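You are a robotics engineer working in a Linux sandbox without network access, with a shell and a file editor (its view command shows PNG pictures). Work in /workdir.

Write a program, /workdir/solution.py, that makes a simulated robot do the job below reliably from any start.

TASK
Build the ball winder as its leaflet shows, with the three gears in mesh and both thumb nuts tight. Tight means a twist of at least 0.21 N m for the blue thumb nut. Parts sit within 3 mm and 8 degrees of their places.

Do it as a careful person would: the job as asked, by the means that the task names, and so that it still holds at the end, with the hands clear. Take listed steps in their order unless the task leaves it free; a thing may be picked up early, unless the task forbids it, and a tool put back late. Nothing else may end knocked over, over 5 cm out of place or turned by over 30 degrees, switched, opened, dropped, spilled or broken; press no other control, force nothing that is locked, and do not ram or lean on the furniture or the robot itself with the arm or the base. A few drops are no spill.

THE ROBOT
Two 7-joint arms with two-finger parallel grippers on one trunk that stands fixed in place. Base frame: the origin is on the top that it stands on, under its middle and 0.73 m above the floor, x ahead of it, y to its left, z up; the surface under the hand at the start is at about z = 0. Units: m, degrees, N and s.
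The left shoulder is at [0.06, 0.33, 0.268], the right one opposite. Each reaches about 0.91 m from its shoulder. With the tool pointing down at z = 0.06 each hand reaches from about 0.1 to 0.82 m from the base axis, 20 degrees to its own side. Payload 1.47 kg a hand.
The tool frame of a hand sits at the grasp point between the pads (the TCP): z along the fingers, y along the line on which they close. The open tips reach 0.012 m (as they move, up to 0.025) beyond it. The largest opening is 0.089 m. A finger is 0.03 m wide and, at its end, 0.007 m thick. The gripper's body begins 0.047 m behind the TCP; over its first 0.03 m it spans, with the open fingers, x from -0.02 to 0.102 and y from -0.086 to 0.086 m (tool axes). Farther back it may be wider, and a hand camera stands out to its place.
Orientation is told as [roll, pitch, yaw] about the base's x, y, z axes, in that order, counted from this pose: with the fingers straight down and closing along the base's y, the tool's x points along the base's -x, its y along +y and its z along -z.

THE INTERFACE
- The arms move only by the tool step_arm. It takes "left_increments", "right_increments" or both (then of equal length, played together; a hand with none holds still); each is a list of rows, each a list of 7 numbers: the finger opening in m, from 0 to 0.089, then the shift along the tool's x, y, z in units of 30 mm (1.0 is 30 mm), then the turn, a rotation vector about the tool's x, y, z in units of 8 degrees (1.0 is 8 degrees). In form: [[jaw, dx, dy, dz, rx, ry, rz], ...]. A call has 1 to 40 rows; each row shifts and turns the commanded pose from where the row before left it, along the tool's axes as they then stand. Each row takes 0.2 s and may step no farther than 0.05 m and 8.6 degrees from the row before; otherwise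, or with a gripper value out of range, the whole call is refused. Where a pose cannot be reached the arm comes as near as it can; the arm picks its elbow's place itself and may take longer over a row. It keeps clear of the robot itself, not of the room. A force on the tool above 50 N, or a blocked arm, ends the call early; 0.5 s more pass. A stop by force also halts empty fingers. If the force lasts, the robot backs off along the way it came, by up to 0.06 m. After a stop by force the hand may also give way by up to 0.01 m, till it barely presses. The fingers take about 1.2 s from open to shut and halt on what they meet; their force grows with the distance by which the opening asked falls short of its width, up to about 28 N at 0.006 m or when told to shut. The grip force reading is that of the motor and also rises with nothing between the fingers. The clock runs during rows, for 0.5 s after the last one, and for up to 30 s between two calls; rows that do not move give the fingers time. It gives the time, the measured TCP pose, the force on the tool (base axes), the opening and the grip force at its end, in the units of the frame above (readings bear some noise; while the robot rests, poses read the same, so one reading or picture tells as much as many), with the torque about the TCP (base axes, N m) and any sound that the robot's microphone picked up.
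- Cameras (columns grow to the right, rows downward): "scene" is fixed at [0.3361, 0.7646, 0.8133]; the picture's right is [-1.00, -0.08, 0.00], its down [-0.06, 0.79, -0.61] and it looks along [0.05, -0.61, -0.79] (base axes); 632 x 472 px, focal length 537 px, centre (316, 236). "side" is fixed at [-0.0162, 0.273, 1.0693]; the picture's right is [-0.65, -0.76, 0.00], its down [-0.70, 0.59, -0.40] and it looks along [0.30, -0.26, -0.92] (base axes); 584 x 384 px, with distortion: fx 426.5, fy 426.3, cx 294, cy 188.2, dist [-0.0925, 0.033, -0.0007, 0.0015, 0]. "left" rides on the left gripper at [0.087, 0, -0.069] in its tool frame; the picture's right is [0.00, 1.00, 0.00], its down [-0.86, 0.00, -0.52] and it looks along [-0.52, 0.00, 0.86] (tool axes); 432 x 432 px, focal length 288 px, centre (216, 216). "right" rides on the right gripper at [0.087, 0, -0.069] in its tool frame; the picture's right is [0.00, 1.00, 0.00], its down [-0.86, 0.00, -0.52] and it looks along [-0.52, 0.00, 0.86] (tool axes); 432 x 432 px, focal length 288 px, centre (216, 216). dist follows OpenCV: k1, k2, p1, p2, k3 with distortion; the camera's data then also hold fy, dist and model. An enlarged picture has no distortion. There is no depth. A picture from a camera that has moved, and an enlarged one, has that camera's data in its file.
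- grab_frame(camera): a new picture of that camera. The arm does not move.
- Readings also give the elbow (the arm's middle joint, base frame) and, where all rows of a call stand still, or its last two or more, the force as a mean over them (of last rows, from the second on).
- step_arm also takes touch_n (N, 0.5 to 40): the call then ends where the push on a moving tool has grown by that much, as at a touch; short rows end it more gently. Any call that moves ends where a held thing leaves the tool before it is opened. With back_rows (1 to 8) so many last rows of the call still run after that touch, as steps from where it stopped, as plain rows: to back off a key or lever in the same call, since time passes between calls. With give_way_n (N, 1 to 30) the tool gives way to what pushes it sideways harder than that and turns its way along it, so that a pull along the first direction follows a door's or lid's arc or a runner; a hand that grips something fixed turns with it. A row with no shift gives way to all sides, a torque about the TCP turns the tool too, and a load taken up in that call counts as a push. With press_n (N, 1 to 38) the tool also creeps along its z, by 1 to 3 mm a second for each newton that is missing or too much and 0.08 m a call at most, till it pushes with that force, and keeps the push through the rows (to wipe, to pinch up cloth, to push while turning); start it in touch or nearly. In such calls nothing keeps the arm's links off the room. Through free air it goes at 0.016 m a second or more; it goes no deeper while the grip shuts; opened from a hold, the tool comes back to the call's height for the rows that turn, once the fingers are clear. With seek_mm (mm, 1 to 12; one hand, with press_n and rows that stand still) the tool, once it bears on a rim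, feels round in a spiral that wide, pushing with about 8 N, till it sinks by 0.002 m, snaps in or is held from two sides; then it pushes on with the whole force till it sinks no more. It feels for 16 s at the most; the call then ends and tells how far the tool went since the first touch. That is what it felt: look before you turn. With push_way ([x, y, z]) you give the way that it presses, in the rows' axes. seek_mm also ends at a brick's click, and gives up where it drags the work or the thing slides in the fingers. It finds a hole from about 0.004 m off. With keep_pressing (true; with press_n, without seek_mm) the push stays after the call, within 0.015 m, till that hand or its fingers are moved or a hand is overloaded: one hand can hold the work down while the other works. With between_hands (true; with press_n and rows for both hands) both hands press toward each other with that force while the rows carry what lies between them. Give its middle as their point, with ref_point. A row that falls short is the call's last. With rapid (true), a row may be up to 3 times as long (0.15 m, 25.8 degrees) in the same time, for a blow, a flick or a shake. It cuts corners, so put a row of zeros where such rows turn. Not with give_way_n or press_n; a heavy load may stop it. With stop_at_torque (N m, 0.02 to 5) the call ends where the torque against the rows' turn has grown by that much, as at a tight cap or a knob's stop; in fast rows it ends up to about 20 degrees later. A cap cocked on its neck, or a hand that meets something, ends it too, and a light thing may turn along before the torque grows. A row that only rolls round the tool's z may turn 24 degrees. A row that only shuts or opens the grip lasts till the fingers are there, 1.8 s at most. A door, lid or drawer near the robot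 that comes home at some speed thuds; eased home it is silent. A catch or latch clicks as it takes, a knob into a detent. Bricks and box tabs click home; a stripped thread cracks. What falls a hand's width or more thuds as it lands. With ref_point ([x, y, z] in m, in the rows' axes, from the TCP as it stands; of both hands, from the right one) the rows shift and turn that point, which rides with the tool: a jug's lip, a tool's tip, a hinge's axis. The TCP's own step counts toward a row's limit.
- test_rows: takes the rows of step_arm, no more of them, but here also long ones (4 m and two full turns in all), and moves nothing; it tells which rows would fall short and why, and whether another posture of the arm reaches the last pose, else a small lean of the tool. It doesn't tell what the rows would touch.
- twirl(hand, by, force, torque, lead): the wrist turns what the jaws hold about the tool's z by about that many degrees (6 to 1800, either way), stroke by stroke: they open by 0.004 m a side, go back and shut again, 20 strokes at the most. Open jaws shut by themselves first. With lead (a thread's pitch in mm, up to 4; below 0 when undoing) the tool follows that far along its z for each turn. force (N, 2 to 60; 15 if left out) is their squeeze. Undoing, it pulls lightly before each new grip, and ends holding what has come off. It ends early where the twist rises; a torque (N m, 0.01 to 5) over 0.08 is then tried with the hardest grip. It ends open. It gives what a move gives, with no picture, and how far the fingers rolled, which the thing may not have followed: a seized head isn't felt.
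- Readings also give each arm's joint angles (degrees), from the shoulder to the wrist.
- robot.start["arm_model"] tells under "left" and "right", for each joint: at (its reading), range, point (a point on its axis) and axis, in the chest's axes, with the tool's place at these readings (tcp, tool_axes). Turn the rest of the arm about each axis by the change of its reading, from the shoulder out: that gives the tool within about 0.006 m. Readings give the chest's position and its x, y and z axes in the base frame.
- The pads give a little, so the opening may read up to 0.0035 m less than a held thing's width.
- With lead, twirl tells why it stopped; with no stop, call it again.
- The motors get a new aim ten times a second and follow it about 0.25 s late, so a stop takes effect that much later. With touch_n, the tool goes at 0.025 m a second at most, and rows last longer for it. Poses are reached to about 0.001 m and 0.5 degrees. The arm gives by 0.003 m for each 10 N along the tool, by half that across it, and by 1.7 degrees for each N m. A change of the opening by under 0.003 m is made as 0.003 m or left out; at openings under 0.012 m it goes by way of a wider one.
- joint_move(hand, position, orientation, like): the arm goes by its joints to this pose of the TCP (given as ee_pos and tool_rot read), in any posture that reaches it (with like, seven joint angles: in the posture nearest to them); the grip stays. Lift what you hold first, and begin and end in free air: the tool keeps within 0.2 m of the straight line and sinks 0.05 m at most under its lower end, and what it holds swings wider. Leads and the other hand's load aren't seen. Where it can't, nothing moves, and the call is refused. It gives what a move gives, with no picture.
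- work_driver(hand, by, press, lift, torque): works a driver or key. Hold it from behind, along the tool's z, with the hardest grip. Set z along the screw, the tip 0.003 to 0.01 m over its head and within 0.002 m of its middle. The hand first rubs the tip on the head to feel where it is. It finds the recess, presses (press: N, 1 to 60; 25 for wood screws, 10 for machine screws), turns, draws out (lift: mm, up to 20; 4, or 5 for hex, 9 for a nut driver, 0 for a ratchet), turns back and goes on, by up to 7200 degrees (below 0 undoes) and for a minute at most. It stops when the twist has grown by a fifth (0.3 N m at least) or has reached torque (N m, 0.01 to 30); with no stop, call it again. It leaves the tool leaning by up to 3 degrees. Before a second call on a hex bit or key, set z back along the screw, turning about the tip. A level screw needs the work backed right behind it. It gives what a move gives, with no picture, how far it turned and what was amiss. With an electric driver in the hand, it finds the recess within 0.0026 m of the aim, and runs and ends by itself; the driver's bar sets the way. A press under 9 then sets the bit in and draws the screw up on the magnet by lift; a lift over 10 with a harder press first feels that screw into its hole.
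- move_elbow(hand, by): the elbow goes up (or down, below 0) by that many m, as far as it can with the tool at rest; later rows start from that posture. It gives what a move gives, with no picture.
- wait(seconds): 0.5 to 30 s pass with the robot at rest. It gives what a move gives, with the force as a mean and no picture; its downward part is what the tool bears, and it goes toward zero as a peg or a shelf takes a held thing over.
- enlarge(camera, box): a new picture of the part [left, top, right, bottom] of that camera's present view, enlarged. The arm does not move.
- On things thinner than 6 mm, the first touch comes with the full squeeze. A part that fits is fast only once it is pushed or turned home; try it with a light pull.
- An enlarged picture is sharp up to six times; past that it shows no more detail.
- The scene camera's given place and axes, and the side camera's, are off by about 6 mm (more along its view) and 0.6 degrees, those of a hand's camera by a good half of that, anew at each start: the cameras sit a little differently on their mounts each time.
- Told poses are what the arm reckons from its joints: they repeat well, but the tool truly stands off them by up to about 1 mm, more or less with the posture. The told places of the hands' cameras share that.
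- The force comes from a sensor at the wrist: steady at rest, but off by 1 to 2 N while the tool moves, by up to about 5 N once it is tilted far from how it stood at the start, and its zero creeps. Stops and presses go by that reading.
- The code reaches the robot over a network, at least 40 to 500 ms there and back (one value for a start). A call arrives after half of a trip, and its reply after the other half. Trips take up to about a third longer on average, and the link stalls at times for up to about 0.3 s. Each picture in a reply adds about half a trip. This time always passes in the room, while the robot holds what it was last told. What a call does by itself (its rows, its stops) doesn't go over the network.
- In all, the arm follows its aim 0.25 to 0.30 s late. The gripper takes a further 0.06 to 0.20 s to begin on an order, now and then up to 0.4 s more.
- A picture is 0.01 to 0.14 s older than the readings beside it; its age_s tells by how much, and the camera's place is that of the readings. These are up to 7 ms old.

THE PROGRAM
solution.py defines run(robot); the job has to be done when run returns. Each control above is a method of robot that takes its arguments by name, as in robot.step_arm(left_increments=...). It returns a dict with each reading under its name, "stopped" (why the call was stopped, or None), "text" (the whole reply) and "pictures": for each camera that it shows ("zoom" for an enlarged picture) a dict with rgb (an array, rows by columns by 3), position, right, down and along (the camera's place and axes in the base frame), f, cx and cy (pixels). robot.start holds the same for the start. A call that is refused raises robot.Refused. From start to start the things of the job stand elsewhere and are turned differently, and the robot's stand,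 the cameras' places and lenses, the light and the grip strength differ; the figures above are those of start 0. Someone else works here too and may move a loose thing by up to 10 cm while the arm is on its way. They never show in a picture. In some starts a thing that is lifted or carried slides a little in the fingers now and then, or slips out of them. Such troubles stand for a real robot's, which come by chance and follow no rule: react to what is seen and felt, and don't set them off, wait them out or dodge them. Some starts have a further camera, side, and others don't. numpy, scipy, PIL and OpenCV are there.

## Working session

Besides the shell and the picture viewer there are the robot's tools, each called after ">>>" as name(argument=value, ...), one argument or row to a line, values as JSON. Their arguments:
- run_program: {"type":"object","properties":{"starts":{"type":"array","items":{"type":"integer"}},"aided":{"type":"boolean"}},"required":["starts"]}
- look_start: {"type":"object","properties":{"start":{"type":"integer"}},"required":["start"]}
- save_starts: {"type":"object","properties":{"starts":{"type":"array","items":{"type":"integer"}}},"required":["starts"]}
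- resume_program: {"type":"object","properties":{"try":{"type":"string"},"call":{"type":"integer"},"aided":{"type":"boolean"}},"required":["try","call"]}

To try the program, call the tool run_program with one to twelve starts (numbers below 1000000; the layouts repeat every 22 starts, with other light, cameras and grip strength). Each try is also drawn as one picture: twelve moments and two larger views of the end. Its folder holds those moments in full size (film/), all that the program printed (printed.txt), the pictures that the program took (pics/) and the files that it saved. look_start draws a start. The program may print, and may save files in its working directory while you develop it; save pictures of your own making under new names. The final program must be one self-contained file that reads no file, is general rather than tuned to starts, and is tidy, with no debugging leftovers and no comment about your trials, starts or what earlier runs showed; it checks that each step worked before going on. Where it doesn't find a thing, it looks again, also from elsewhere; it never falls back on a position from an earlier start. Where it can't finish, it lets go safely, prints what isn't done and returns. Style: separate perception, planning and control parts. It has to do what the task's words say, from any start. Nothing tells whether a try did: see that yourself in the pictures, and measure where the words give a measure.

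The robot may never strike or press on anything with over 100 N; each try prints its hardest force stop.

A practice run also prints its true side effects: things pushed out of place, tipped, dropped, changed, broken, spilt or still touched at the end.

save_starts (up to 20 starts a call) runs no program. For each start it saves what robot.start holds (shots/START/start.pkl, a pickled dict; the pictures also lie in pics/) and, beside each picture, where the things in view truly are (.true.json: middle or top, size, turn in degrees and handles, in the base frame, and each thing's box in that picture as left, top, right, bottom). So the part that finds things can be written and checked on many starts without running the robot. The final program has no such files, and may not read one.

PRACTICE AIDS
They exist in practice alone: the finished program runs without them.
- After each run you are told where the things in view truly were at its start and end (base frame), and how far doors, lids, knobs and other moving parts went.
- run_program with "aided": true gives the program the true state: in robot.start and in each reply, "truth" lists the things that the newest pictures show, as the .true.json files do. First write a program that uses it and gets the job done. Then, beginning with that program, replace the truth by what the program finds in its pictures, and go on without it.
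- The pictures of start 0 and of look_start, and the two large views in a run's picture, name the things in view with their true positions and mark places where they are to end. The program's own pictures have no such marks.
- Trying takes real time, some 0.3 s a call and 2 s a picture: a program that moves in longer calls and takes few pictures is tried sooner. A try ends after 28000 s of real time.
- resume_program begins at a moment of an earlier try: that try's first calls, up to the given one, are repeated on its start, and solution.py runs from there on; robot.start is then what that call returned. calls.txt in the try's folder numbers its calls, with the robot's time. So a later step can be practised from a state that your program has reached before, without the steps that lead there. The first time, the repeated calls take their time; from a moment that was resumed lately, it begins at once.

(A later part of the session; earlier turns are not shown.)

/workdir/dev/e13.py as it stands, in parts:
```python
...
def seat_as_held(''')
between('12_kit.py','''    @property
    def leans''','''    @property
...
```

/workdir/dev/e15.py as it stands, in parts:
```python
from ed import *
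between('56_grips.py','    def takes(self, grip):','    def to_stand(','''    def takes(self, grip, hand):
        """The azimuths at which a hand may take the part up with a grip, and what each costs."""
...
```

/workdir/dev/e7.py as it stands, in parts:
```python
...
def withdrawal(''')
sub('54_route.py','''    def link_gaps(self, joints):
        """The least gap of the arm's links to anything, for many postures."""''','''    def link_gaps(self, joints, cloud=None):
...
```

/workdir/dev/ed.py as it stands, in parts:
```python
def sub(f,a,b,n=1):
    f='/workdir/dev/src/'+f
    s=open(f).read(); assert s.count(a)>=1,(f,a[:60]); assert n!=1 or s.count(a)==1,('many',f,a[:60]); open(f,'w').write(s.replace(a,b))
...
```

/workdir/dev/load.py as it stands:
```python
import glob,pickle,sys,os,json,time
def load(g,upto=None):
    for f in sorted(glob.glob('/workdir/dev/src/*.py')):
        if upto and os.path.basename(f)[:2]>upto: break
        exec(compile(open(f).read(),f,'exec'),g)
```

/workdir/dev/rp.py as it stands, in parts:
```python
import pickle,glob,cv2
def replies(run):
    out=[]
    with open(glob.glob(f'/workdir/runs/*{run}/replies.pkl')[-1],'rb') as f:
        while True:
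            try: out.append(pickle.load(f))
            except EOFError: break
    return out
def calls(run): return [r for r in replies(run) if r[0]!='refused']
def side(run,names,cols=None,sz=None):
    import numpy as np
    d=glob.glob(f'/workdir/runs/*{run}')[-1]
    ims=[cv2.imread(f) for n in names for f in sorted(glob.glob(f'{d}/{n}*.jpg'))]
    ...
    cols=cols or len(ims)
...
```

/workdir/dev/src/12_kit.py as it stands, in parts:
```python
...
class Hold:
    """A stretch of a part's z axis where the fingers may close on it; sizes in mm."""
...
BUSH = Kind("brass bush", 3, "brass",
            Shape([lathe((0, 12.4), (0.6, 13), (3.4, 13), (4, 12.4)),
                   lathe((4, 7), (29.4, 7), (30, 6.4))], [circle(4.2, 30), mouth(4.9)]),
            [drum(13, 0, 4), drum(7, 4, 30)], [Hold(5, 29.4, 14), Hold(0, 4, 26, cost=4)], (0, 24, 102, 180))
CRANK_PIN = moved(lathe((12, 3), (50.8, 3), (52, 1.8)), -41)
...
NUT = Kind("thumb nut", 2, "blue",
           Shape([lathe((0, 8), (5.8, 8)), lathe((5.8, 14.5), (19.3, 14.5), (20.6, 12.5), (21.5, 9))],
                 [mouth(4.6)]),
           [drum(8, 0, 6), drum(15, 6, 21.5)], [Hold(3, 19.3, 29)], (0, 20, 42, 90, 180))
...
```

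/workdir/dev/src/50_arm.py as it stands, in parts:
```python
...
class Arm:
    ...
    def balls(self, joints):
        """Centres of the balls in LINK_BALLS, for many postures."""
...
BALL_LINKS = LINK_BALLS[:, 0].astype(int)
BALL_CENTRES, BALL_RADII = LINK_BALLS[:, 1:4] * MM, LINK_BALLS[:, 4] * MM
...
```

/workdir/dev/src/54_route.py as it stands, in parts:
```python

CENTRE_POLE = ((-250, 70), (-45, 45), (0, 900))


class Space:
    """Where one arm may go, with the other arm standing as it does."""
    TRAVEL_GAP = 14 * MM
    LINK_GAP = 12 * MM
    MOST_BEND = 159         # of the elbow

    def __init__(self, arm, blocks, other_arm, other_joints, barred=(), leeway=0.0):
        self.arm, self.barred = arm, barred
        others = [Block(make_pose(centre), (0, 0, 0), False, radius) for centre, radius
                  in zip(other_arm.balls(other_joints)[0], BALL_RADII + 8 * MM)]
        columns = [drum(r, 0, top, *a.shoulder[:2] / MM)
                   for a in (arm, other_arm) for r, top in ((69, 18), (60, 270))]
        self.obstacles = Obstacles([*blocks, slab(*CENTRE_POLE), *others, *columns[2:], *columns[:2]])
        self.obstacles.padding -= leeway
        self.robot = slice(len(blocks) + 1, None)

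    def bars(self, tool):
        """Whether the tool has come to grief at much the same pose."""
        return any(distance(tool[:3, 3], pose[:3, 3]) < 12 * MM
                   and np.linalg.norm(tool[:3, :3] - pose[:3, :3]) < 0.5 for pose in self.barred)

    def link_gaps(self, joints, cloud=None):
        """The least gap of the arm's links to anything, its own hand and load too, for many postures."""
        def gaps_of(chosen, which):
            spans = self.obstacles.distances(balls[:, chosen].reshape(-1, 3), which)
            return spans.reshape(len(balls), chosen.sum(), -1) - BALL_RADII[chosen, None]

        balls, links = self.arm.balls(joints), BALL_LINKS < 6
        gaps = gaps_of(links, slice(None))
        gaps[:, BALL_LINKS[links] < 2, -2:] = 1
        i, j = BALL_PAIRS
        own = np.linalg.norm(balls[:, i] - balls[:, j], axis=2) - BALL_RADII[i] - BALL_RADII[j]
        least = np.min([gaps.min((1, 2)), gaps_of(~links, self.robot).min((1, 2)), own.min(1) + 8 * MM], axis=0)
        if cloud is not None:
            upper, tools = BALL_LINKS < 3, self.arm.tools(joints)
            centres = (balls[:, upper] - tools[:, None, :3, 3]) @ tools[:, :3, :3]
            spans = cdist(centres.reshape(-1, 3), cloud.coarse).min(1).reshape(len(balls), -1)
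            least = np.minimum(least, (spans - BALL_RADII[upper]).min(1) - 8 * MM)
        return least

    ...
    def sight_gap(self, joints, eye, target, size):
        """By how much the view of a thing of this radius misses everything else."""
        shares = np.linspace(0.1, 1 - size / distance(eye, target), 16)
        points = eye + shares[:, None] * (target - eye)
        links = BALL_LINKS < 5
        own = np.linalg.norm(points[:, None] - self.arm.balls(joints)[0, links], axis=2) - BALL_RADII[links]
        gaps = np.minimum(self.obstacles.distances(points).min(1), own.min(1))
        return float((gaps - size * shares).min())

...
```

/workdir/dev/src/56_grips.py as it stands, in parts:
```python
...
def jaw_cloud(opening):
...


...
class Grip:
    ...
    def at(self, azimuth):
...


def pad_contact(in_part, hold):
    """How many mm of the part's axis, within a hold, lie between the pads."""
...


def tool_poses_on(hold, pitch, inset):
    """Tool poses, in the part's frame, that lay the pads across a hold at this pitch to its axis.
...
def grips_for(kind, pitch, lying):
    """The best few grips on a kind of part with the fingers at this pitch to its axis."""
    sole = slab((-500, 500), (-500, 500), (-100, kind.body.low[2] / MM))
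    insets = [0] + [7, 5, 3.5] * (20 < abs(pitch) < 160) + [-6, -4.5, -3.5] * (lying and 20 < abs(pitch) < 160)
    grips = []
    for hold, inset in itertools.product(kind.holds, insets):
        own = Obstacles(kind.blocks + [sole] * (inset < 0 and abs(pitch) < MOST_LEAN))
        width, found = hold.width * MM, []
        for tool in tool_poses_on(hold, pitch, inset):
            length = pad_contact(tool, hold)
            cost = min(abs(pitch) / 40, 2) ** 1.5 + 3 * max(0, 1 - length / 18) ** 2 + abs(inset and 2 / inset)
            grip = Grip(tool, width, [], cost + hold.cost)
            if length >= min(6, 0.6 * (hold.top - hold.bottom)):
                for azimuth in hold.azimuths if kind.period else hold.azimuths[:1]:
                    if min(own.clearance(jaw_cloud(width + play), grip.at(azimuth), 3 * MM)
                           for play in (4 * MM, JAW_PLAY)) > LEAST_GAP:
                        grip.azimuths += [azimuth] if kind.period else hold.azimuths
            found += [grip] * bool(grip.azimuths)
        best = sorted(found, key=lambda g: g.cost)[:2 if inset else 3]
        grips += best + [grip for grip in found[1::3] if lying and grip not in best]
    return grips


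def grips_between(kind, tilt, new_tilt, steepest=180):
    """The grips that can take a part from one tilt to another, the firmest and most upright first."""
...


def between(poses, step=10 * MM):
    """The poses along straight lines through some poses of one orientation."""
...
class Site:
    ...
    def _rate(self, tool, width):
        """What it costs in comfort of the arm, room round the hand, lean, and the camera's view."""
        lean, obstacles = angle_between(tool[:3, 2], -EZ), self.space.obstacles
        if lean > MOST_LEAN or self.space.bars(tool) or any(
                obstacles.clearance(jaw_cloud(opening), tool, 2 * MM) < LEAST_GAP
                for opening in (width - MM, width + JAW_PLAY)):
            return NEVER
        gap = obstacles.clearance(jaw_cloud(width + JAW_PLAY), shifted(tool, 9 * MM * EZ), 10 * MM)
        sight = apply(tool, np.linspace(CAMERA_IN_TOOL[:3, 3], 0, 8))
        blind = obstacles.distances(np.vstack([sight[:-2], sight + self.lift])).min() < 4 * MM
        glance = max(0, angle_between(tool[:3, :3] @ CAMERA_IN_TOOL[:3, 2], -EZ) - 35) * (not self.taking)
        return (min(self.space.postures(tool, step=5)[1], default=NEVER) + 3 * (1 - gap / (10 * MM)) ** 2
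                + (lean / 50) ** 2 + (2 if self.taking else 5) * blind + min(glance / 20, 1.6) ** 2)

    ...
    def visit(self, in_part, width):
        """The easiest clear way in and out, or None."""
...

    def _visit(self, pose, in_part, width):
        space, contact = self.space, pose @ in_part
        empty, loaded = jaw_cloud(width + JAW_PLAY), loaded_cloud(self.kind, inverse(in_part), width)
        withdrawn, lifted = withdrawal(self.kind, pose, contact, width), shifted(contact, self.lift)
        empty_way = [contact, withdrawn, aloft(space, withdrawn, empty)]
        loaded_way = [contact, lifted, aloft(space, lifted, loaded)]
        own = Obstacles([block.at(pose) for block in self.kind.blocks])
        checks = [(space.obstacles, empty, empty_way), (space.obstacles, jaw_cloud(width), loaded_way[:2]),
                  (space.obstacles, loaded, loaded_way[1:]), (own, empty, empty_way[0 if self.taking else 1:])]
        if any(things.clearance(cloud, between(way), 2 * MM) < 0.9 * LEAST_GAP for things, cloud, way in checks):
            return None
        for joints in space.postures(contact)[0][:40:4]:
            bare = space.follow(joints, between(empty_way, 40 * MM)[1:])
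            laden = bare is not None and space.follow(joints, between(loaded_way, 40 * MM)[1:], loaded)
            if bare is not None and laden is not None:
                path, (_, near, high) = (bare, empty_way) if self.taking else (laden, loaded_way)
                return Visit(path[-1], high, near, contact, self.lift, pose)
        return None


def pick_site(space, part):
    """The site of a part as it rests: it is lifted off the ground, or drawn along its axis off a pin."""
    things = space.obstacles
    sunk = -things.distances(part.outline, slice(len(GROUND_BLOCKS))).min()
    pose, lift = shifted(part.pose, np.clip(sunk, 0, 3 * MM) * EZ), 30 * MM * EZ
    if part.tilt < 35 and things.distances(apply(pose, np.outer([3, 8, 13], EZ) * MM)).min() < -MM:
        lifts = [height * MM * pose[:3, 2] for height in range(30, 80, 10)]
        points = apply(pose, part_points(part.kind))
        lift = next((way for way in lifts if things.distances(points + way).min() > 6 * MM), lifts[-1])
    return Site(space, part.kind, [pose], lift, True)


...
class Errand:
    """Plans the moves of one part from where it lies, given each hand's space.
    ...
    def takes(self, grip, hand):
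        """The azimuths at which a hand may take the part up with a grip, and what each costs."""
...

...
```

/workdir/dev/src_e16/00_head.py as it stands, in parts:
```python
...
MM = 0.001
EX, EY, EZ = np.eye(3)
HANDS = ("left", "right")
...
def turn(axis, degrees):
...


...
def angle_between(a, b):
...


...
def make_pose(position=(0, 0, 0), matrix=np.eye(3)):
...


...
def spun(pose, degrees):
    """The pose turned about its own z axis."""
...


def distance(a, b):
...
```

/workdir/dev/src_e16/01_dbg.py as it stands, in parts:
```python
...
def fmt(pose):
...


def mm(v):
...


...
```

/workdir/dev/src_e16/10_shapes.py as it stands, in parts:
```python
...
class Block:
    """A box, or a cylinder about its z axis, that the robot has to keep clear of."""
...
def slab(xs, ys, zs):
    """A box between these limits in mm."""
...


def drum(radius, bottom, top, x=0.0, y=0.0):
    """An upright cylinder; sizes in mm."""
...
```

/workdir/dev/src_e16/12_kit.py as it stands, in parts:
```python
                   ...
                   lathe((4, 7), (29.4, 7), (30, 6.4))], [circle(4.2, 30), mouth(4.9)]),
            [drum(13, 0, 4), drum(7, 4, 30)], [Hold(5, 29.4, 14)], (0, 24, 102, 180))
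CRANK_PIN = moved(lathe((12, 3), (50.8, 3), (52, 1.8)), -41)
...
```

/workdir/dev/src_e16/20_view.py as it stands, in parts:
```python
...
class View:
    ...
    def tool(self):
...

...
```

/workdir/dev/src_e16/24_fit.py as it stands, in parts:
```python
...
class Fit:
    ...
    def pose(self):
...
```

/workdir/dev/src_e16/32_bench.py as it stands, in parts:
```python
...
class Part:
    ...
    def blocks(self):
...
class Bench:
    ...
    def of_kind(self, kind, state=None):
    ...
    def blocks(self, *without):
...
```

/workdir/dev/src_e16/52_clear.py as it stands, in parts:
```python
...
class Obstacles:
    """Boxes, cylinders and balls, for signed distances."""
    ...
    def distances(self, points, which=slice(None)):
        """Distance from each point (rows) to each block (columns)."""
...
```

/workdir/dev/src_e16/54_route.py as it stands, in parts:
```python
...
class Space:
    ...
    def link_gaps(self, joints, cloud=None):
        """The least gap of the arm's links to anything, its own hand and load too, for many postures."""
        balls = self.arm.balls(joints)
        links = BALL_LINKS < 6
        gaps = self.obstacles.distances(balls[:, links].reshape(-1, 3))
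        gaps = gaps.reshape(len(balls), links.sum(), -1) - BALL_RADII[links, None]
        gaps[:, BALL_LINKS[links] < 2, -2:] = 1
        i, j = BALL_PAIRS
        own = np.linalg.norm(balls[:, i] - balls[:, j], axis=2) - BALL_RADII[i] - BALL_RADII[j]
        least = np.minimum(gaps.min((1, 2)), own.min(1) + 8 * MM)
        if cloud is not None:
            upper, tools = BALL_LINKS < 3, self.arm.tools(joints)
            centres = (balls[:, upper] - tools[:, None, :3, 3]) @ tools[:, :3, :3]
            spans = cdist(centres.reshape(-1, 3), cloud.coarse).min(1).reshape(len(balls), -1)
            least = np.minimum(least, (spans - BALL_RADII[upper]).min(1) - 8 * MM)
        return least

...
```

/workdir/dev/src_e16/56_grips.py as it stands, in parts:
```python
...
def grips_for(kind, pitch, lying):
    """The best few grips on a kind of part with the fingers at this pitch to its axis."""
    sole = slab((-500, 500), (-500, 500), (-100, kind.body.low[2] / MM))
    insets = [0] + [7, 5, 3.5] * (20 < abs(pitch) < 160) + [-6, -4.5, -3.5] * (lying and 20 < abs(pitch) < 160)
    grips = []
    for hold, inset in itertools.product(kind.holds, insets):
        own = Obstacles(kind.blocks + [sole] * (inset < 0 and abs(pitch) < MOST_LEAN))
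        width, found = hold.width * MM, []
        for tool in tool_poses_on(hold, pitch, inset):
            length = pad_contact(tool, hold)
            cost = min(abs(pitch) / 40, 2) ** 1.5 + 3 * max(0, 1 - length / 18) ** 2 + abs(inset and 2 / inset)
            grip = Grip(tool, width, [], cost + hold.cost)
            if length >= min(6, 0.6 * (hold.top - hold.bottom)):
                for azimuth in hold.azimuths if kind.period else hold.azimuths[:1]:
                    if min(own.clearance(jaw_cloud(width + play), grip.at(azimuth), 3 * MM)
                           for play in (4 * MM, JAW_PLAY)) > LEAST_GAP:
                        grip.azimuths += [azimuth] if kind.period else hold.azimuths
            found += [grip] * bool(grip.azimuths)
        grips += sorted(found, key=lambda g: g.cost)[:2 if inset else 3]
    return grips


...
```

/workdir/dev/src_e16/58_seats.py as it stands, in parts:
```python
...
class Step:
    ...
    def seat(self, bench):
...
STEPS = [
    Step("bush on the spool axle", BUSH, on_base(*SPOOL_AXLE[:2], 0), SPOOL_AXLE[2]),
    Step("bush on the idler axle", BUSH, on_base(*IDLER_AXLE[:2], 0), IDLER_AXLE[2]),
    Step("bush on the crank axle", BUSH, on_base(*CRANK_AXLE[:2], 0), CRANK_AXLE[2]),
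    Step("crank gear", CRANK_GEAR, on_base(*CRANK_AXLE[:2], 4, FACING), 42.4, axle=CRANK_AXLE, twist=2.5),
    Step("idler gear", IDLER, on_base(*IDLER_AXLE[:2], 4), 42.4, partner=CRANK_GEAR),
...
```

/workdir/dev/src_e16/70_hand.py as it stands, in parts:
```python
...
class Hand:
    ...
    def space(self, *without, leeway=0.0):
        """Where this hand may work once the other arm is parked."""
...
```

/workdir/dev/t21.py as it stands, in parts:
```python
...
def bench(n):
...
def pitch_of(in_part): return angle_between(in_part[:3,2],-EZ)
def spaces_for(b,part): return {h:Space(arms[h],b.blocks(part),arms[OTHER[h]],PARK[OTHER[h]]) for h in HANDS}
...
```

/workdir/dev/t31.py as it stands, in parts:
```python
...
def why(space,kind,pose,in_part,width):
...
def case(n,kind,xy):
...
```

```bash
cd /workdir/dev; rm -r src; cp -r src_e16 src; grep -n "obstacles" src/*.py | grep -v "^src/52" | cut -c1-170; cat > e17.py <<'EOF'
from ed import *
between('54_route.py','''CENTRE_POLE = ''','''    def bars(self''','''CENTRE_POLE = ((-250, 70), (-45, 45), (0, 900))
COLUMN = ((69, 18), (60, 270))                      # radii and heights of what each arm stands on
COLUMN_GUARD = ((86, 115), (80, 140), (74, 270))    # the robot keeps its hands outside these


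class Space:
    """Where one arm may go, with the other arm standing as it does.

    Its things have their true sizes; its obstacles add the room that the robot leaves round itself.
    """
    TRAVEL_GAP = 14 * MM
    LINK_GAP = 12 * MM
    MOST_BEND = 159         # of the elbow

    def __init__(self, arm, blocks, other_arm, other_joints, barred=(), leeway=0.0):
        def with_robot(column, room):
            others = [Block(make_pose(centre), (0, 0, 0), False, radius + room)
                      for centre, radius in zip(other_arm.balls(other_joints)[0], BALL_RADII)]
            columns = [drum(r, 0, top, *a.shoulder[:2] / MM) for a in (other_arm, arm) for r, top in column]
            everything = Obstacles([*blocks, slab(*CENTRE_POLE), *others, *columns])
            everything.padding -= leeway
            return everything

        self.arm, self.barred = arm, barred
        self.things, self.obstacles = with_robot(COLUMN, 8 * MM), with_robot(COLUMN_GUARD, 19 * MM)

''')
sub('54_route.py','gaps = self.obstacles.distances(balls[:, links]','gaps = self.things.distances(balls[:, links]')
sub('54_route.py','gaps[:, BALL_LINKS[links] < 2, -2:] = 1','gaps[:, BALL_LINKS[links] < 2, -len(COLUMN):] = 1')
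sub('54_route.py','np.minimum(self.obstacles.distances(points).min(1), own.min(1))','np.minimum(self.things.distances(points).min(1), own.min(1))')
sub('56_grips.py','blind = obstacles.distances(','blind = self.space.things.distances(')
sub('56_grips.py','''(space.obstacles, jaw_cloud(width), loaded_way[:2]),
                  (space.obstacles, loaded, loaded_way[1:])''','''(space.obstacles, jaw_cloud(width), loaded_way),
                  (space.things, loaded, loaded_way[1:])''')
sub('56_grips.py','things = space.obstacles\n','things = space.things\n')
sub('12_kit.py','''[Hold(5, 29.4, 14)], (0, 24''','''[Hold(5, 29.4, 14), Hold(0, 4, 26, cost=4)], (0, 24''')
sub('56_grips.py','''        grips += sorted(found, key=lambda g: g.cost)[:2 if inset else 3]
''','''        best = sorted(found, key=lambda g: g.cost)[:2 if inset else 3]
        grips += best + [grip for grip in found[1::3] if lying and grip not in best]
''')
EOF
python3 e17.py; (python3 -u t35.py 3 > /tmp/a.txt 2>&1 & python3 -u t35.py 6 5 > /tmp/b.txt 2>&1; wait); cat /tmp/a.txt /tmp/b.txt
```

```text
src/54_route.py:18:        self.obstacles = Obstacles([*blocks, slab(*CENTRE_POLE), *others, *columns[2:], *columns[:2]])
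src/54_route.py:19:        self.obstacles.padding -= leeway
src/54_route.py:30:        gaps = self.obstacles.distances(balls[:, links].reshape(-1, 3))
src/54_route.py:87:        gaps = np.minimum(self.obstacles.distances(points).min(1), own.min(1))
src/54_route.py:94:                and self.obstacles.clearance(cloud, self.arm.tools(joints), gap) >= gap)
src/54_route.py:98:        if self.obstacles.clearance(cloud, self.arm.tools(start)) < 0:
src/54_route.py:103:        gap = min(self.TRAVEL_GAP, 0.8 * self.obstacles.clearance(cloud, self.arm.tools(ends)))
src/54_route.py:127:            if path is not None and self.obstacles.clearance(cloud, self.arm.tools(path[-1])) > 8 * MM:
src/56_grips.py:110:        if space.obstacles.clearance(cloud, tool) >= 18 * MM:
src/56_grips.py:113:        tool = max(steps, key=lambda pose: space.obstacles.clearance(cloud, pose, 18 * MM))
src/56_grips.py:150:        lean, obstacles = angle_between(tool[:3, 2], -EZ), self.space.obstacles
src/56_grips.py:152:                obstacles.clearance(jaw_cloud(opening), tool, 2 * MM) < LEAST_GAP
src/56_grips.py:155:        gap = obstacles.clearance(jaw_cloud(width + JAW_PLAY), shifted(tool, 9 * MM * EZ), 10 * MM)
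src/56_grips.py:157:        blind = obstacles.distances(np.vstack([sight[:-2], sight + self.lift])).min() < 4 * MM
src/56_grips.py:184:        checks = [(space.obstacles, empty, empty_way), (space.obstacles, jaw_cloud(width), loaded_way[:2]),
src/56_grips.py:185:                  (space.obstacles, loaded, loaded_way[1:]), (own, empty, empty_way[0 if self.taking else 1:])]
src/56_grips.py:199:    things = space.obstacles
src/56_grips.py:360:        if tool is not None and space.obstacles.clearance(cloud, tool) > 15 * MM:
src/72_look.py:23:    return (space.obstacles.clearance(hand.cloud, tool) > 2 * MM
src/74_handle.py:84:        if hand.space().obstacles.clearance(hand.cloud, between([near, aside])) > 3 * MM:
== 121 brass bush (164.84 271.74 12.06) tilt 100.79@167 yaw -18.28
    5.0 (168.42 277.33 34.80) tilt 143.12@-174 yaw -26.07 [  87.   42. -100.  143. -153.  -87.  118.]
   staged left cost 22.1 pitch 135 lean 37 (350.04 -199.49 22.72) tilt 102.00@0 yaw 180.00 28s
    5.0 (360.14 -193.29 44.22) tilt 149.18@-151 yaw -4.29 [ 22.   4.   4. 118.  -2.  89.  27.]
   staged right cost 11.1 pitch 75 lean 31 (364.71 -194.85 25.13) tilt 18.00@-90 yaw -90.00 13s
   direct left cost 0.6 pitch 0 lean 0 5.0 2s
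== 131 thumb nut (175.64 -356.22 13.54) tilt 86.25@177 yaw 169.38
    inf (174.81 -362.23 35.79) tilt 155.78@138 yaw 0.95 [  63.   43. -115.  150. -151.  -80.  102.]
   staged right cost 14.3 pitch 105 lean 24 (333.72 -249.65 23.80) tilt 90.00@0 yaw 0.00 27s
    5.0 (360.11 -249.65 44.59) tilt 165.00@-180 yaw -0.00 [55. 52.  6. 48.  8. 89. 58.]
   staged left cost 6.2 pitch 75 lean 15 (341.15 -249.65 11.77) tilt 18.00@0 yaw 0.00 11s
   direct left cost 0.5 pitch 0 lean 0 5.0 1s
== 109 thumb nut (152.24 -356.91 13.72) tilt 88.20@3 yaw 1.27
   staged NONE  12s
```

```bash
cd /workdir/dev; cat > t50.py <<'EOF'
from t31 import *
b,part,sp=case(109,NUT,(152,-357))
for p in b.parts:
    if distance(p.middle,part.middle)<0.15: print(p.kind.name,fmt(p.pose))
ob=sp['right'].obstacles
for i in (39,50): print(i,mm(ob.blocks[i].pose[:3,3]),ob.blocks[i].half)
for pitch in (60,75):
  for g in grips_for(NUT,pitch,True): print(pitch,mm(g.tool[:3,3]),'%.1f'%g.cost,[(a,w) for a in g.azimuths for w in [why(sp['right'],NUT,part.pose,g.at(a),g.width)] if w])
EOF
python3 -u t50.py | tail -42 | cut -c1-200
```

```text
thumb nut (152.24 -356.91 13.72) tilt 88.20@3 yaw 1.27
tension post (178.85 -309.34 -0.04) tilt 0.03@93 yaw 0.00
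tension post (171.76 -217.32 0.02) tilt 0.13@27 yaw -0.00
wooden stand (244.29 -320.26 9.33) tilt 0.20@21 yaw -0.39
wooden stand (244.37 -250.17 9.34) tilt 0.18@5 yaw -0.18
39 [178.85 -309.32 32.96] (0.008, 0.008, 0.018000000000000002)
50 [109.06 279.87 267.90] (0, 0, 0)
60 [14.59 0.00 30.78] 2.1 [(120, 'hit0'), (135, 'hit1'), (150, 'hit39'), (165, 'hit39'), (180, 'hit0'), (195, 'hit0'), (210, 'hit1'), (225, 'hit1'), (240, 'hit0')]
60 [14.59 0.00 34.78] 2.7 [(120, 'hit0'), (135, 'hit0'), (150, 'hit0'), (165, 'hit0'), (180, 'hit0'), (195, 'hit0'), (210, 'hit0'), (225, 'hit0'), (240, 'hit0')]
60 [10.95 0.00 30.78] 2.6 [(120, 'hit1'), (135, 'hit1'), (150, 'hit1'), (165, 'hit39'), (180, 'hit0'), (195, 'hit1'), (210, 'hit1'), (225, 'hit1'), (240, 'hit1')]
60 [10.95 0.00 34.78] 3.2 [(120, 'hit1'), (135, 'hit1'), (150, 'hit1'), (165, 'hit0'), (180, 'hit0'), (195, 'hit0'), (210, 'hit1'), (225, 'hit1'), (240, 'hit1')]
60 [11.68 0.00 30.78] 2.6 [(120, 'hit1'), (135, 'hit1'), (150, 'hit1'), (165, 'hit39'), (180, 'hit0'), (195, 'hit1'), (210, 'hit1'), (225, 'hit1'), (240, 'hit1')]
60 [11.68 0.00 34.78] 3.3 [(120, 'hit1'), (135, 'hit1'), (150, 'hit1'), (165, 'hit0'), (180, 'hit0'), (195, 'hit0'), (210, 'hit1'), (225, 'hit1'), (240, 'hit1')]
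60 [12.23 0.00 30.78] 2.8 [(120, 'hit1'), (135, 'hit1'), (150, 'hit1'), (165, 'hit39'), (180, 'hit0'), (195, 'hit1'), (210, 'hit1'), (225, 'hit1'), (240, 'hit1')]
60 [12.23 0.00 34.78] 3.4 [(120, 'hit1'), (135, 'hit1'), (150, 'hit1'), (165, 'hit0'), (180, 'hit0'), (195, 'hit0'), (210, 'hit1'), (225, 'hit1'), (240, 'hit1')]
75 [16.27 0.00 10.38] 2.6 [(120, 'hit1'), (135, 'hit81'), (150, 'hit82'), (165, 'hit82'), (180, 'hit82'), (195, 'hit81'), (210, 'hit81'), (225, 'hit1'), (240, 'hit1')]
75 [16.27 0.00 14.38] 2.6 [(120, 'hit1'), (135, 'hit81'), (150, 'hit82'), (165, 'hit82'), (180, 'hit82'), (195, 'hit81'), (210, 'hit1'), (225, 'hit1'), (240, 'hit1')]
75 [16.27 0.00 18.38] 2.6 [(120, 'hit1'), (135, 'hit39'), (150, 'hit81'), (165, 'hit39'), (180, 'hit82'), (195, 'hit1'), (210, 'hit1'), (225, 'hit1'), (240, 'hit1')]
75 [16.27 0.00 22.38] 2.6 [(120, 'hit1'), (135, 'hit39'), (150, 'hit39'), (165, 'hit39'), (180, 'hit82'), (195, 'hit0'), (210, 'hit1'), (225, 'hit1'), (240, 'hit0')]
75 [14.91 0.00 10.38] 2.9 [(120, 'hit1'), (135, 'hit81'), (150, 'hit82'), (165, 'hit82'), (180, 'hit82'), (195, 'hit81'), (210, 'hit1'), (225, 'hit1'), (240, 'hit1')]
75 [14.91 0.00 14.38] 2.9 [(120, 'hit1'), (135, 'hit81'), (150, 'hit81'), (165, 'hit82'), (180, 'hit82'), (195, 'hit1'), (210, 'hit1'), (225, 'hit1'), (240, 'hit1')]
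75 [14.91 0.00 22.38] 2.9 [(120, 'hit1'), (135, 'hit39'), (150, 'hit39'), (165, 'hit39'), (180, 'hit82'), (195, 'hit1'), (210, 'hit1'), (225, 'hit1'), (240, 'hit0')]
75 [16.32 0.00 10.38] 3.0 [(120, 'hit1'), (135, 'hit81'), (150, 'hit82'), (165, 'hit82'), (180, 'hit82'), (195, 'hit81'), (210, 'hit81'), (225, 'hit1'), (240, 'hit1')]
75 [16.32 0.00 14.38] 3.0 [(120, 'hit1'), (135, 'hit81'), (150, 'hit82'), (165, 'hit82'), (180, 'hit82'), (195, 'hit81'), (210, 'hit1'), (225, 'hit1'), (240, 'hit1')]
75 [16.32 0.00 22.38] 3.0 [(120, 'hit1'), (135, 'hit39'), (150, 'hit39'), (165, 'hit39'), (180, 'hit82'), (195, 'hit0'), (210, 'hit1'), (225, 'hit1'), (240, 'hit0')]
75 [17.38 0.00 10.38] 3.2 [(120, 'hit1'), (135, 'hit81'), (150, 'hit82'), (165, 'hit82'), (180, 'hit82'), (195, 'hit81'), (210, 'hit81'), (225, 'hit1'), (240, 'hit1')]
75 [17.38 0.00 14.38] 3.2 [(120, 'hit1'), (135, 'hit81'), (150, 'hit82'), (165, 'hit82'), (180, 'hit82'), (195, 'hit81'), (210, 'hit1'), (225, 'hit1'), (240, 'hit1')]
75 [17.38 0.00 22.38] 3.2 [(120, 'hit1'), (135, 'hit39'), (150, 'hit39'), (165, 'hit39'), (180, 'hit82'), (195, 'hit0'), (210, 'hit1'), (225, 'hit1'), (240, 'hit0')]
75 [20.79 0.00 10.38] 2.9 [(120, 'hit1'), (135, 'hit81'), (150, 'hit82'), (165, 'hit82'), (180, 'hit82'), (195, 'hit81'), (210, 'hit81'), (225, 'hit81'), (240, 'hit1')]
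75 [20.79 0.00 12.38] 2.9 [(120, 'hit1'), (135, 'hit81'), (150, 'hit82'), (165, 'hit82'), (180, 'hit82'), (195, 'hit81'), (210, 'hit81'), (225, 'hit1'), (240, 'hit1')]
75 [20.79 0.00 8.38] 3.0 [(120, 'hit1'), (135, 'hit81'), (150, 'hit82'), (165, 'hit82'), (180, 'hit82'), (195, 'hit81'), (210, 'hit81'), (225, 'hit81'), (240, 'hit1')]
75 [20.79 0.00 14.38] 2.9 [(120, 'hit1'), (135, 'hit81'), (150, 'hit82'), (165, 'hit82'), (180, 'hit82'), (195, 'hit81'), (210, 'hit81'), (225, 'hit1'), (240, 'hit1')]
75 [20.79 0.00 20.38] 2.9 [(120, 'hit1'), (135, 'hit39'), (150, 'hit39'), (165, 'hit39'), (180, 'hit82'), (195, 'hit0'), (210, 'hit1'), (225, 'hit1'), (240, 'hit0')]
75 [20.79 0.00 26.38] 3.4 [(120, 'hit0'), (135, 'hit39'), (150, 'hit39'), (165, 'hit39'), (180, 'hit0'), (195, 'hit0'), (210, 'hit0'), (225, 'hit0'), (240, 'hit0')]
75 [22.63 0.00 12.38] 3.0 [(120, 'hit1'), (135, 'hit39'), (150, 'hit82'), (165, 'hit82'), (180, 'hit82'), (195, 'hit81'), (210, 'hit81'), (225, 'hit1'), (240, 'hit1')]
75 [22.63 0.00 10.38] 3.0 [(120, 'hit1'), (135, 'hit81'), (150, 'hit82'), (165, 'hit82'), (180, 'hit82'), (195, 'hit81'), (210, 'hit81'), (225, 'hit81'), (240, 'hit1')]
75 [22.63 0.00 8.38] 3.2 [(120, 'hit1'), (135, 'hit81'), (150, 'hit82'), (165, 'hit82'), (180, 'hit82'), (195, 'hit81'), (210, 'hit81'), (225, 'hit81'), (240, 'hit1')]
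75 [22.63 0.00 14.38] 3.0 [(120, 'hit1'), (135, 'hit39'), (150, 'hit82'), (165, 'hit82'), (180, 'hit82'), (195, 'hit81'), (210, 'hit81'), (225, 'hit1'), (240, 'hit1')]
75 [22.63 0.00 20.38] 3.6 [(120, 'hit1'), (135, 'hit39'), (150, 'hit39'), (165, 'hit82'), (180, 'hit82'), (195, 'hit0'), (210, 'hit0'), (225, 'hit1'), (240, 'hit0')]
75 [23.85 0.00 10.38] 3.3 [(120, 'hit1'), (135, 'hit81'), (150, 'hit82'), (165, 'hit82'), (180, 'hit82'), (195, 'hit81'), (210, 'hit81'), (225, 'hit81'), (240, 'hit1')]
75 [23.85 0.00 8.38] 3.3 [(120, 'hit1'), (135, 'hit81'), (150, 'hit82'), (165, 'hit82'), (180, 'hit82'), (195, 'hit81'), (210, 'hit81'), (225, 'hit81'), (240, 'hit1')]
75 [23.85 0.00 14.38] 3.5 [(120, 'hit1'), (135, 'hit39'), (150, 'hit82'), (165, 'hit82'), (180, 'hit82'), (195, 'hit81'), (210, 'hit81'), (225, 'hit1'), (240, 'hit1')]
```

```bash
cd /workdir/dev; cat sim.py; cat > t51.py <<'EOF'
from t35 import *
import re
def posed(x,y,z,tilt,hd):
    return make_pose(np.array([x,y,z])*MM,turn(EZ,hd)@turn(EY,tilt))
def trial(n,kind,xy,pose,spin=0):
    b=bench(n);part=min(b.of_kind(kind),key=lambda p:distance(p.pose[:2,3]*1000,xy))
    steps=[st for st in STEPS if st.kind is kind]
    for st in STEPS:
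        if st is steps[-1]: break
        p=[q for q in b.of_kind(st.kind,'loose') if q is not part][0];p.pose=st.seat(b).poses[0];p.state='fitted'
    part.pose=spun(pose,spin);t=time.time()
    e=Errand(spaces_for(b,part),part);res=[]
    for g in grips_between(kind,part.tilt,part.tilt):
        for h in HANDS:
            for a,c in e.takes(g,h).items():
                if e.picks[h].visit(g.at(a),g.width): res.append((round(c+g.cost,1),h[0],round(pitch_of(g.tool)),round(angle_between((part.pose@g.at(a))[:3,2],-EZ)),round(g.width*1000)))
    print(fmt(part.pose),len(res),sorted(res)[:4],'%.0fs'%(time.time()-t),flush=True)
if __name__=='__main__':
  if sys.argv[1]=='n':
    for p in ((176.4,-356.9,14.6,86.9,175),(177.2,-355.1,14.75,90.7,-176),(178,-354.2,13.4,90.9,-174),(177,-355.2,14.7,89.9,-175)):
        for spin in (0,7): trial(131,NUT,(175,-357),posed(*p),spin)
  else:
    for p in ((165.6,272.4,12.85,100.75,167),(165.8,271.7,13.1,102.4,168),(165.7,272.3,13.8,102.8,168)):
        for spin in (0,7): trial(121,BUSH,(165,271),posed(*p),spin)
EOF
(python3 -u t51.py n > /tmp/a.txt 2>&1 & python3 -u t51.py b > /tmp/b.txt 2>&1; wait); cat /tmp/a.txt /tmp/b.txt
```

```text
# a Job with the state of a recorded run at some step, for offline planning
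from load import *; load(globals()); exec(open('/workdir/dev/dbg.py').read())
import rp,re,rv
np.set_printoptions(precision=2,suppress=True,linewidth=170)
KN={k.name:k for k in KINDS}
def trace(*a): pass
def note(*a): print('   ',*a)
def job_at(run,title=None,call=None):
    R=rv.Run(run)
    class Rob: start=R.calls[0][2]
    job=Job(Rob());b=job.bench;b.base=R.optics['right'].base
    for h in HANDS: job.hands[h].optics=R.optics[h]
    steps={s.title:s for s in STEPS};cur=None;last=None
    for l in R.notes:
        n=int(l.split()[0][1:])
        if call and n>call: break
        m=re.match(r'#\d+ stock (.*?) ([\d.]+) (\(.*)',l)
        if m and float(m[2])>0.3: b.parts.append(Part(KN[m[1]],rv.parse(m[3])))
        m=re.match(r'#\d+ (?:remeasure|study) ([a-z ]*?) \d .*-> (\(.*)',l)
        if m and 'UNSURE' not in l:
            p=rv.parse(m[2]);c=b.of_kind(KN[m[1]],'loose')
            if c: last=min(c,key=lambda q:distance(q.pose[:3,3],p[:3,3]));last.pose=p
        m=re.match(r'#\d+ ===== (.*)',l)
        if m:
            if cur: last.pose=cur.seat(b).poses[0];last.state='fitted'
            cur=steps[m[1]]
            if m[1]==title: break
    job.rig.readings=R.reading(n)
    for h in job.hands.values(): h.aim=h.tool
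    return job,cur
(176.40 -356.90 14.60) tilt 86.90@175 yaw 175.00 16 [(np.float64(9.3), 'r', 120, 36, 29), (np.float64(9.8), 'r', 120, 36, 29), (np.float64(10.1), 'r', 120, 33, 29), (np.float64(10.1), 'r', 120, 36, 29)] 16s
(176.40 -356.90 14.60) tilt 86.90@175 yaw -118.77 12 [(np.float64(9.5), 'r', 120, 34, 29), (np.float64(9.9), 'r', 120, 40, 29), (np.float64(9.9), 'r', 120, 40, 29), (np.float64(10.1), 'r', 120, 34, 29)] 16s
(177.20 -355.10 14.75) tilt 90.70@-176 yaw 4.00 0 [] 13s
(177.20 -355.10 14.75) tilt 90.70@-176 yaw -80.32 0 [] 13s
(178.00 -354.20 13.40) tilt 90.90@-174 yaw 6.00 0 [] 13s
(178.00 -354.20 13.40) tilt 90.90@-174 yaw -76.71 0 [] 12s
(177.00 -355.20 14.70) tilt 89.90@-175 yaw -175.00 0 [] 15s
(177.00 -355.20 14.70) tilt 89.90@-175 yaw -85.81 0 [] 9s
(165.60 272.40 12.85) tilt 100.75@167 yaw -13.00 61 [(np.float64(9.8), 'r', 135, 34, 26), (np.float64(10.0), 'r', 135, 34, 26), (np.float64(10.1), 'r', 135, 37, 26), (np.float64(10.2), 'r', 135, 34, 26)] 37s
(165.60 272.40 12.85) tilt 100.75@167 yaw -46.36 71 [(np.float64(9.8), 'r', 135, 35, 26), (np.float64(9.9), 'r', 135, 35, 26), (np.float64(9.9), 'r', 135, 35, 26), (np.float64(10.0), 'r', 135, 35, 26)] 32s
(165.80 271.70 13.10) tilt 102.40@168 yaw -12.00 64 [(np.float64(9.8), 'r', 135, 33, 26), (np.float64(9.9), 'r', 135, 35, 26), (np.float64(10.0), 'r', 135, 33, 26), (np.float64(10.1), 'r', 135, 35, 26)] 31s
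(165.80 271.70 13.10) tilt 102.40@168 yaw -41.76 71 [(np.float64(9.8), 'r', 135, 33, 26), (np.float64(9.9), 'r', 135, 33, 26), (np.float64(9.9), 'r', 135, 33, 26), (np.float64(10.0), 'r', 135, 33, 26)] 26s
(165.70 272.30 13.80) tilt 102.80@168 yaw -12.00 69 [(np.float64(9.8), 'r', 135, 32, 26), (np.float64(10.0), 'r', 135, 32, 26), (np.float64(10.0), 'r', 135, 35, 26), (np.float64(10.2), 'r', 135, 35, 26)] 27s
(165.70 272.30 13.80) tilt 102.80@168 yaw -41.00 76 [(np.float64(9.8), 'r', 135, 33, 26), (np.float64(9.9), 'r', 135, 33, 26), (np.float64(10.0), 'r', 135, 33, 26), (np.float64(10.1), 'r', 135, 33, 26)] 23s
```

```bash
cd /workdir/dev; cat > t52.py <<'EOF'
from t51 import *
b=bench(131);kind=NUT;part=min(b.of_kind(kind),key=lambda p:distance(p.pose[:2,3]*1000,(175,-357)))
print(fmt(b.base),[ (p.kind.name,fmt(p.pose)) for p in b.parts if distance(p.middle,part.middle)<0.1])
part.pose=posed(177.2,-355.1,14.75,90.7,-176)
sp=spaces_for(b,part);site={h:pick_site(sp[h],part) for h in HANDS}
hold=kind.holds[0];w=hold.width*MM
from collections import Counter
for pitch in range(95,146,5):
    out=[];C=Counter()
    for inset in (-6,-4.5,-3.5,-2.5):
        for tool in tool_poses_on(hold,pitch,inset):
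            L=pad_contact(tool,hold);L2=pad_contact(tool,Hold(5.8,19.3,29))
            if L2<2: continue
            for az in np.arange(-40,41,5.):
                for base in (0,180):
                    ip=make_pose(matrix=turn(EZ,az+base))@tool
                    r=why(sp['right'],kind,part.pose,ip,w)
                    if r: C[r]+=1
                    if r=='OK': out.append((inset,round(tool[2,3]*1000),L,L2,az))
    print(pitch,len(out),dict(C.most_common(7)),sorted(out,key=lambda o:-o[3])[:4],flush=True)
EOF
python3 -u t52.py | sed 's/np.float64//g' | cut -c1-330
```

```text
(344.65 -9.65 29.14) tilt 0.03@-176 yaw -0.04 [('thumb nut', '(175.64 -356.22 13.54) tilt 86.25@177 yaw 169.38'), ('tension post', '(179.16 -308.80 -0.00) tilt 0.07@121 yaw 0.00'), ('wooden stand', '(244.40 -319.68 9.42) tilt 0.17@28 yaw -0.07')]
95 0 {'hit83': 597, 'hit82': 233, 'hit81': 141, 'hit0': 49} []
100 0 {'hit83': 481, 'hit82': 187, 'hit81': 81, 'hit0': 52, 'hit1': 15} []
105 0 {'hit83': 382, 'hit82': 142, 'hit81': 50, 'hit0': 46, 'hit1': 26} []
110 0 {'hit83': 303, 'hit82': 111, 'hit81': 48, 'hit1': 37, 'hit0': 28} []
115 0 {'hit83': 262, 'hit82': 105, 'hit81': 55, 'hit1': 45, 'hit0': 26} []
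120 0 {'hit83': 203, 'hit82': 97, 'hit81': 83, 'hit1': 51, 'hit0': 19, 'hit39': 6} []
125 14 {'hit81': 123, 'hit83': 108, 'hit39': 94, 'hit1': 58, 'hit82': 31, 'OK': 14, 'hit0': 14} [(-6, 0, (10.5), (7.5), (-10.0)), (-6, 0, (10.5), (7.5), (-5.0)), (-6, -2, (8.5), (5.5), (-5.0)), (-4.5, 0, (7.5), (5.0), (-15.0))]
130 5 {'hit39': 181, 'hit81': 168, 'hit1': 51, 'hit47': 21, 'posture': 12, 'OK': 5, 'hit0': 4} [(-6, -2, (8.5), (5.5), (0.0)), (-4.5, 0, (8.0), (5.0), (0.0)), (-6, -4, (6.5), (3.5), (0.0)), (-3.5, 0, (6.0), (3.5), (0.0))]
135 0 {'hit39': 210, 'hit81': 120, 'hit47': 115, 'hit0': 31, 'hit46': 13, 'hit1': 11, 'posture': 9} []
140 0 {'hit39': 211, 'hit81': 104, 'hit46': 93, 'hit47': 66, 'hit0': 40, 'hit1': 12, 'posture': 1} []
145 0 {'hit39': 186, 'hit46': 107, 'hit47': 93, 'hit0': 89, 'hit81': 82, 'hit1': 3, 'hit42': 1} []
```

```bash
cd /workdir/dev; sed -i 's/for pitch in range(95,146,5):/for pitch in range(-95,-146,-5):/' t52.py; python3 -u t52.py | sed 's/np.float64//g' | cut -c1-330
```

```text
(344.65 -9.65 29.14) tilt 0.03@-176 yaw -0.04 [('thumb nut', '(175.64 -356.22 13.54) tilt 86.25@177 yaw 169.38'), ('tension post', '(179.16 -308.80 -0.00) tilt 0.07@121 yaw 0.00'), ('wooden stand', '(244.40 -319.68 9.42) tilt 0.17@28 yaw -0.07')]
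-95 0 {'hit82': 581, 'hit0': 203, 'hit81': 150, 'hit83': 53, 'hit1': 26, 'hit39': 7} []
-100 0 {'hit82': 406, 'hit0': 194, 'hit81': 110, 'hit39': 64, 'hit1': 30, 'hit83': 12} []
-105 4 {'hit82': 221, 'hit0': 147, 'hit39': 129, 'hit81': 110, 'hit1': 35, 'OK': 4} [(-4.5, 6, (14.0), (11.5), (-10.0)), (-3.5, 6, (9.5), (7.0), (-10.0)), (-2.5, 6, (5.0), (2.0), (-15.0)), (-2.5, 6, (5.0), (2.0), (-10.0))]
-110 12 {'hit39': 221, 'hit81': 181, 'hit0': 73, 'hit1': 39, 'OK': 12, 'way0': 1} [(-6, 4, (15.5), (13.0), (-10.0)), (-6, 4, (15.5), (13.0), (-5.0)), (-4.5, 4, (10.5), (7.5), (-15.0)), (-4.5, 4, (10.5), (7.5), (-10.0))]
-115 13 {'hit39': 210, 'hit81': 173, 'hit0': 50, 'hit1': 47, 'OK': 13} [(-6, 3, (13.0), (10.0), (-10.0)), (-6, 3, (13.0), (10.0), (-5.0)), (-6, 1, (11.0), (8.0), (-5.0)), (-4.5, 3, (8.5), (6.0), (-15.0))]
-120 13 {'hit39': 192, 'hit81': 173, 'hit1': 51, 'hit0': 30, 'OK': 13} [(-6, 2, (11.5), (8.5), (-10.0)), (-6, 2, (11.5), (8.5), (-5.0)), (-6, 0, (9.5), (6.5), (0.0)), (-4.5, 2, (7.5), (5.0), (-15.0))]
-125 17 {'hit39': 183, 'hit81': 169, 'hit1': 58, 'OK': 17, 'hit0': 14, 'way0': 1} [(-6, 0, (10.5), (7.5), (-10.0)), (-6, 0, (10.5), (7.5), (-5.0)), (-6, -2, (8.5), (5.5), (-5.0)), (-6, -2, (8.5), (5.5), (0.0))]
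-130 5 {'hit39': 182, 'hit81': 167, 'hit1': 51, 'hit47': 21, 'posture': 12, 'OK': 5, 'hit0': 4} [(-6, -2, (8.5), (5.5), (0.0)), (-4.5, 0, (8.0), (5.0), (0.0)), (-6, -4, (6.5), (3.5), (0.0)), (-3.5, 0, (6.0), (3.5), (0.0))]
-135 0 {'hit39': 210, 'hit81': 118, 'hit47': 116, 'hit0': 47, 'hit46': 10, 'posture': 9} []
-140 0 {'hit0': 436, 'hit39': 50, 'hit81': 33, 'hit47': 8} []
-145 0 {'hit0': 561} []
```

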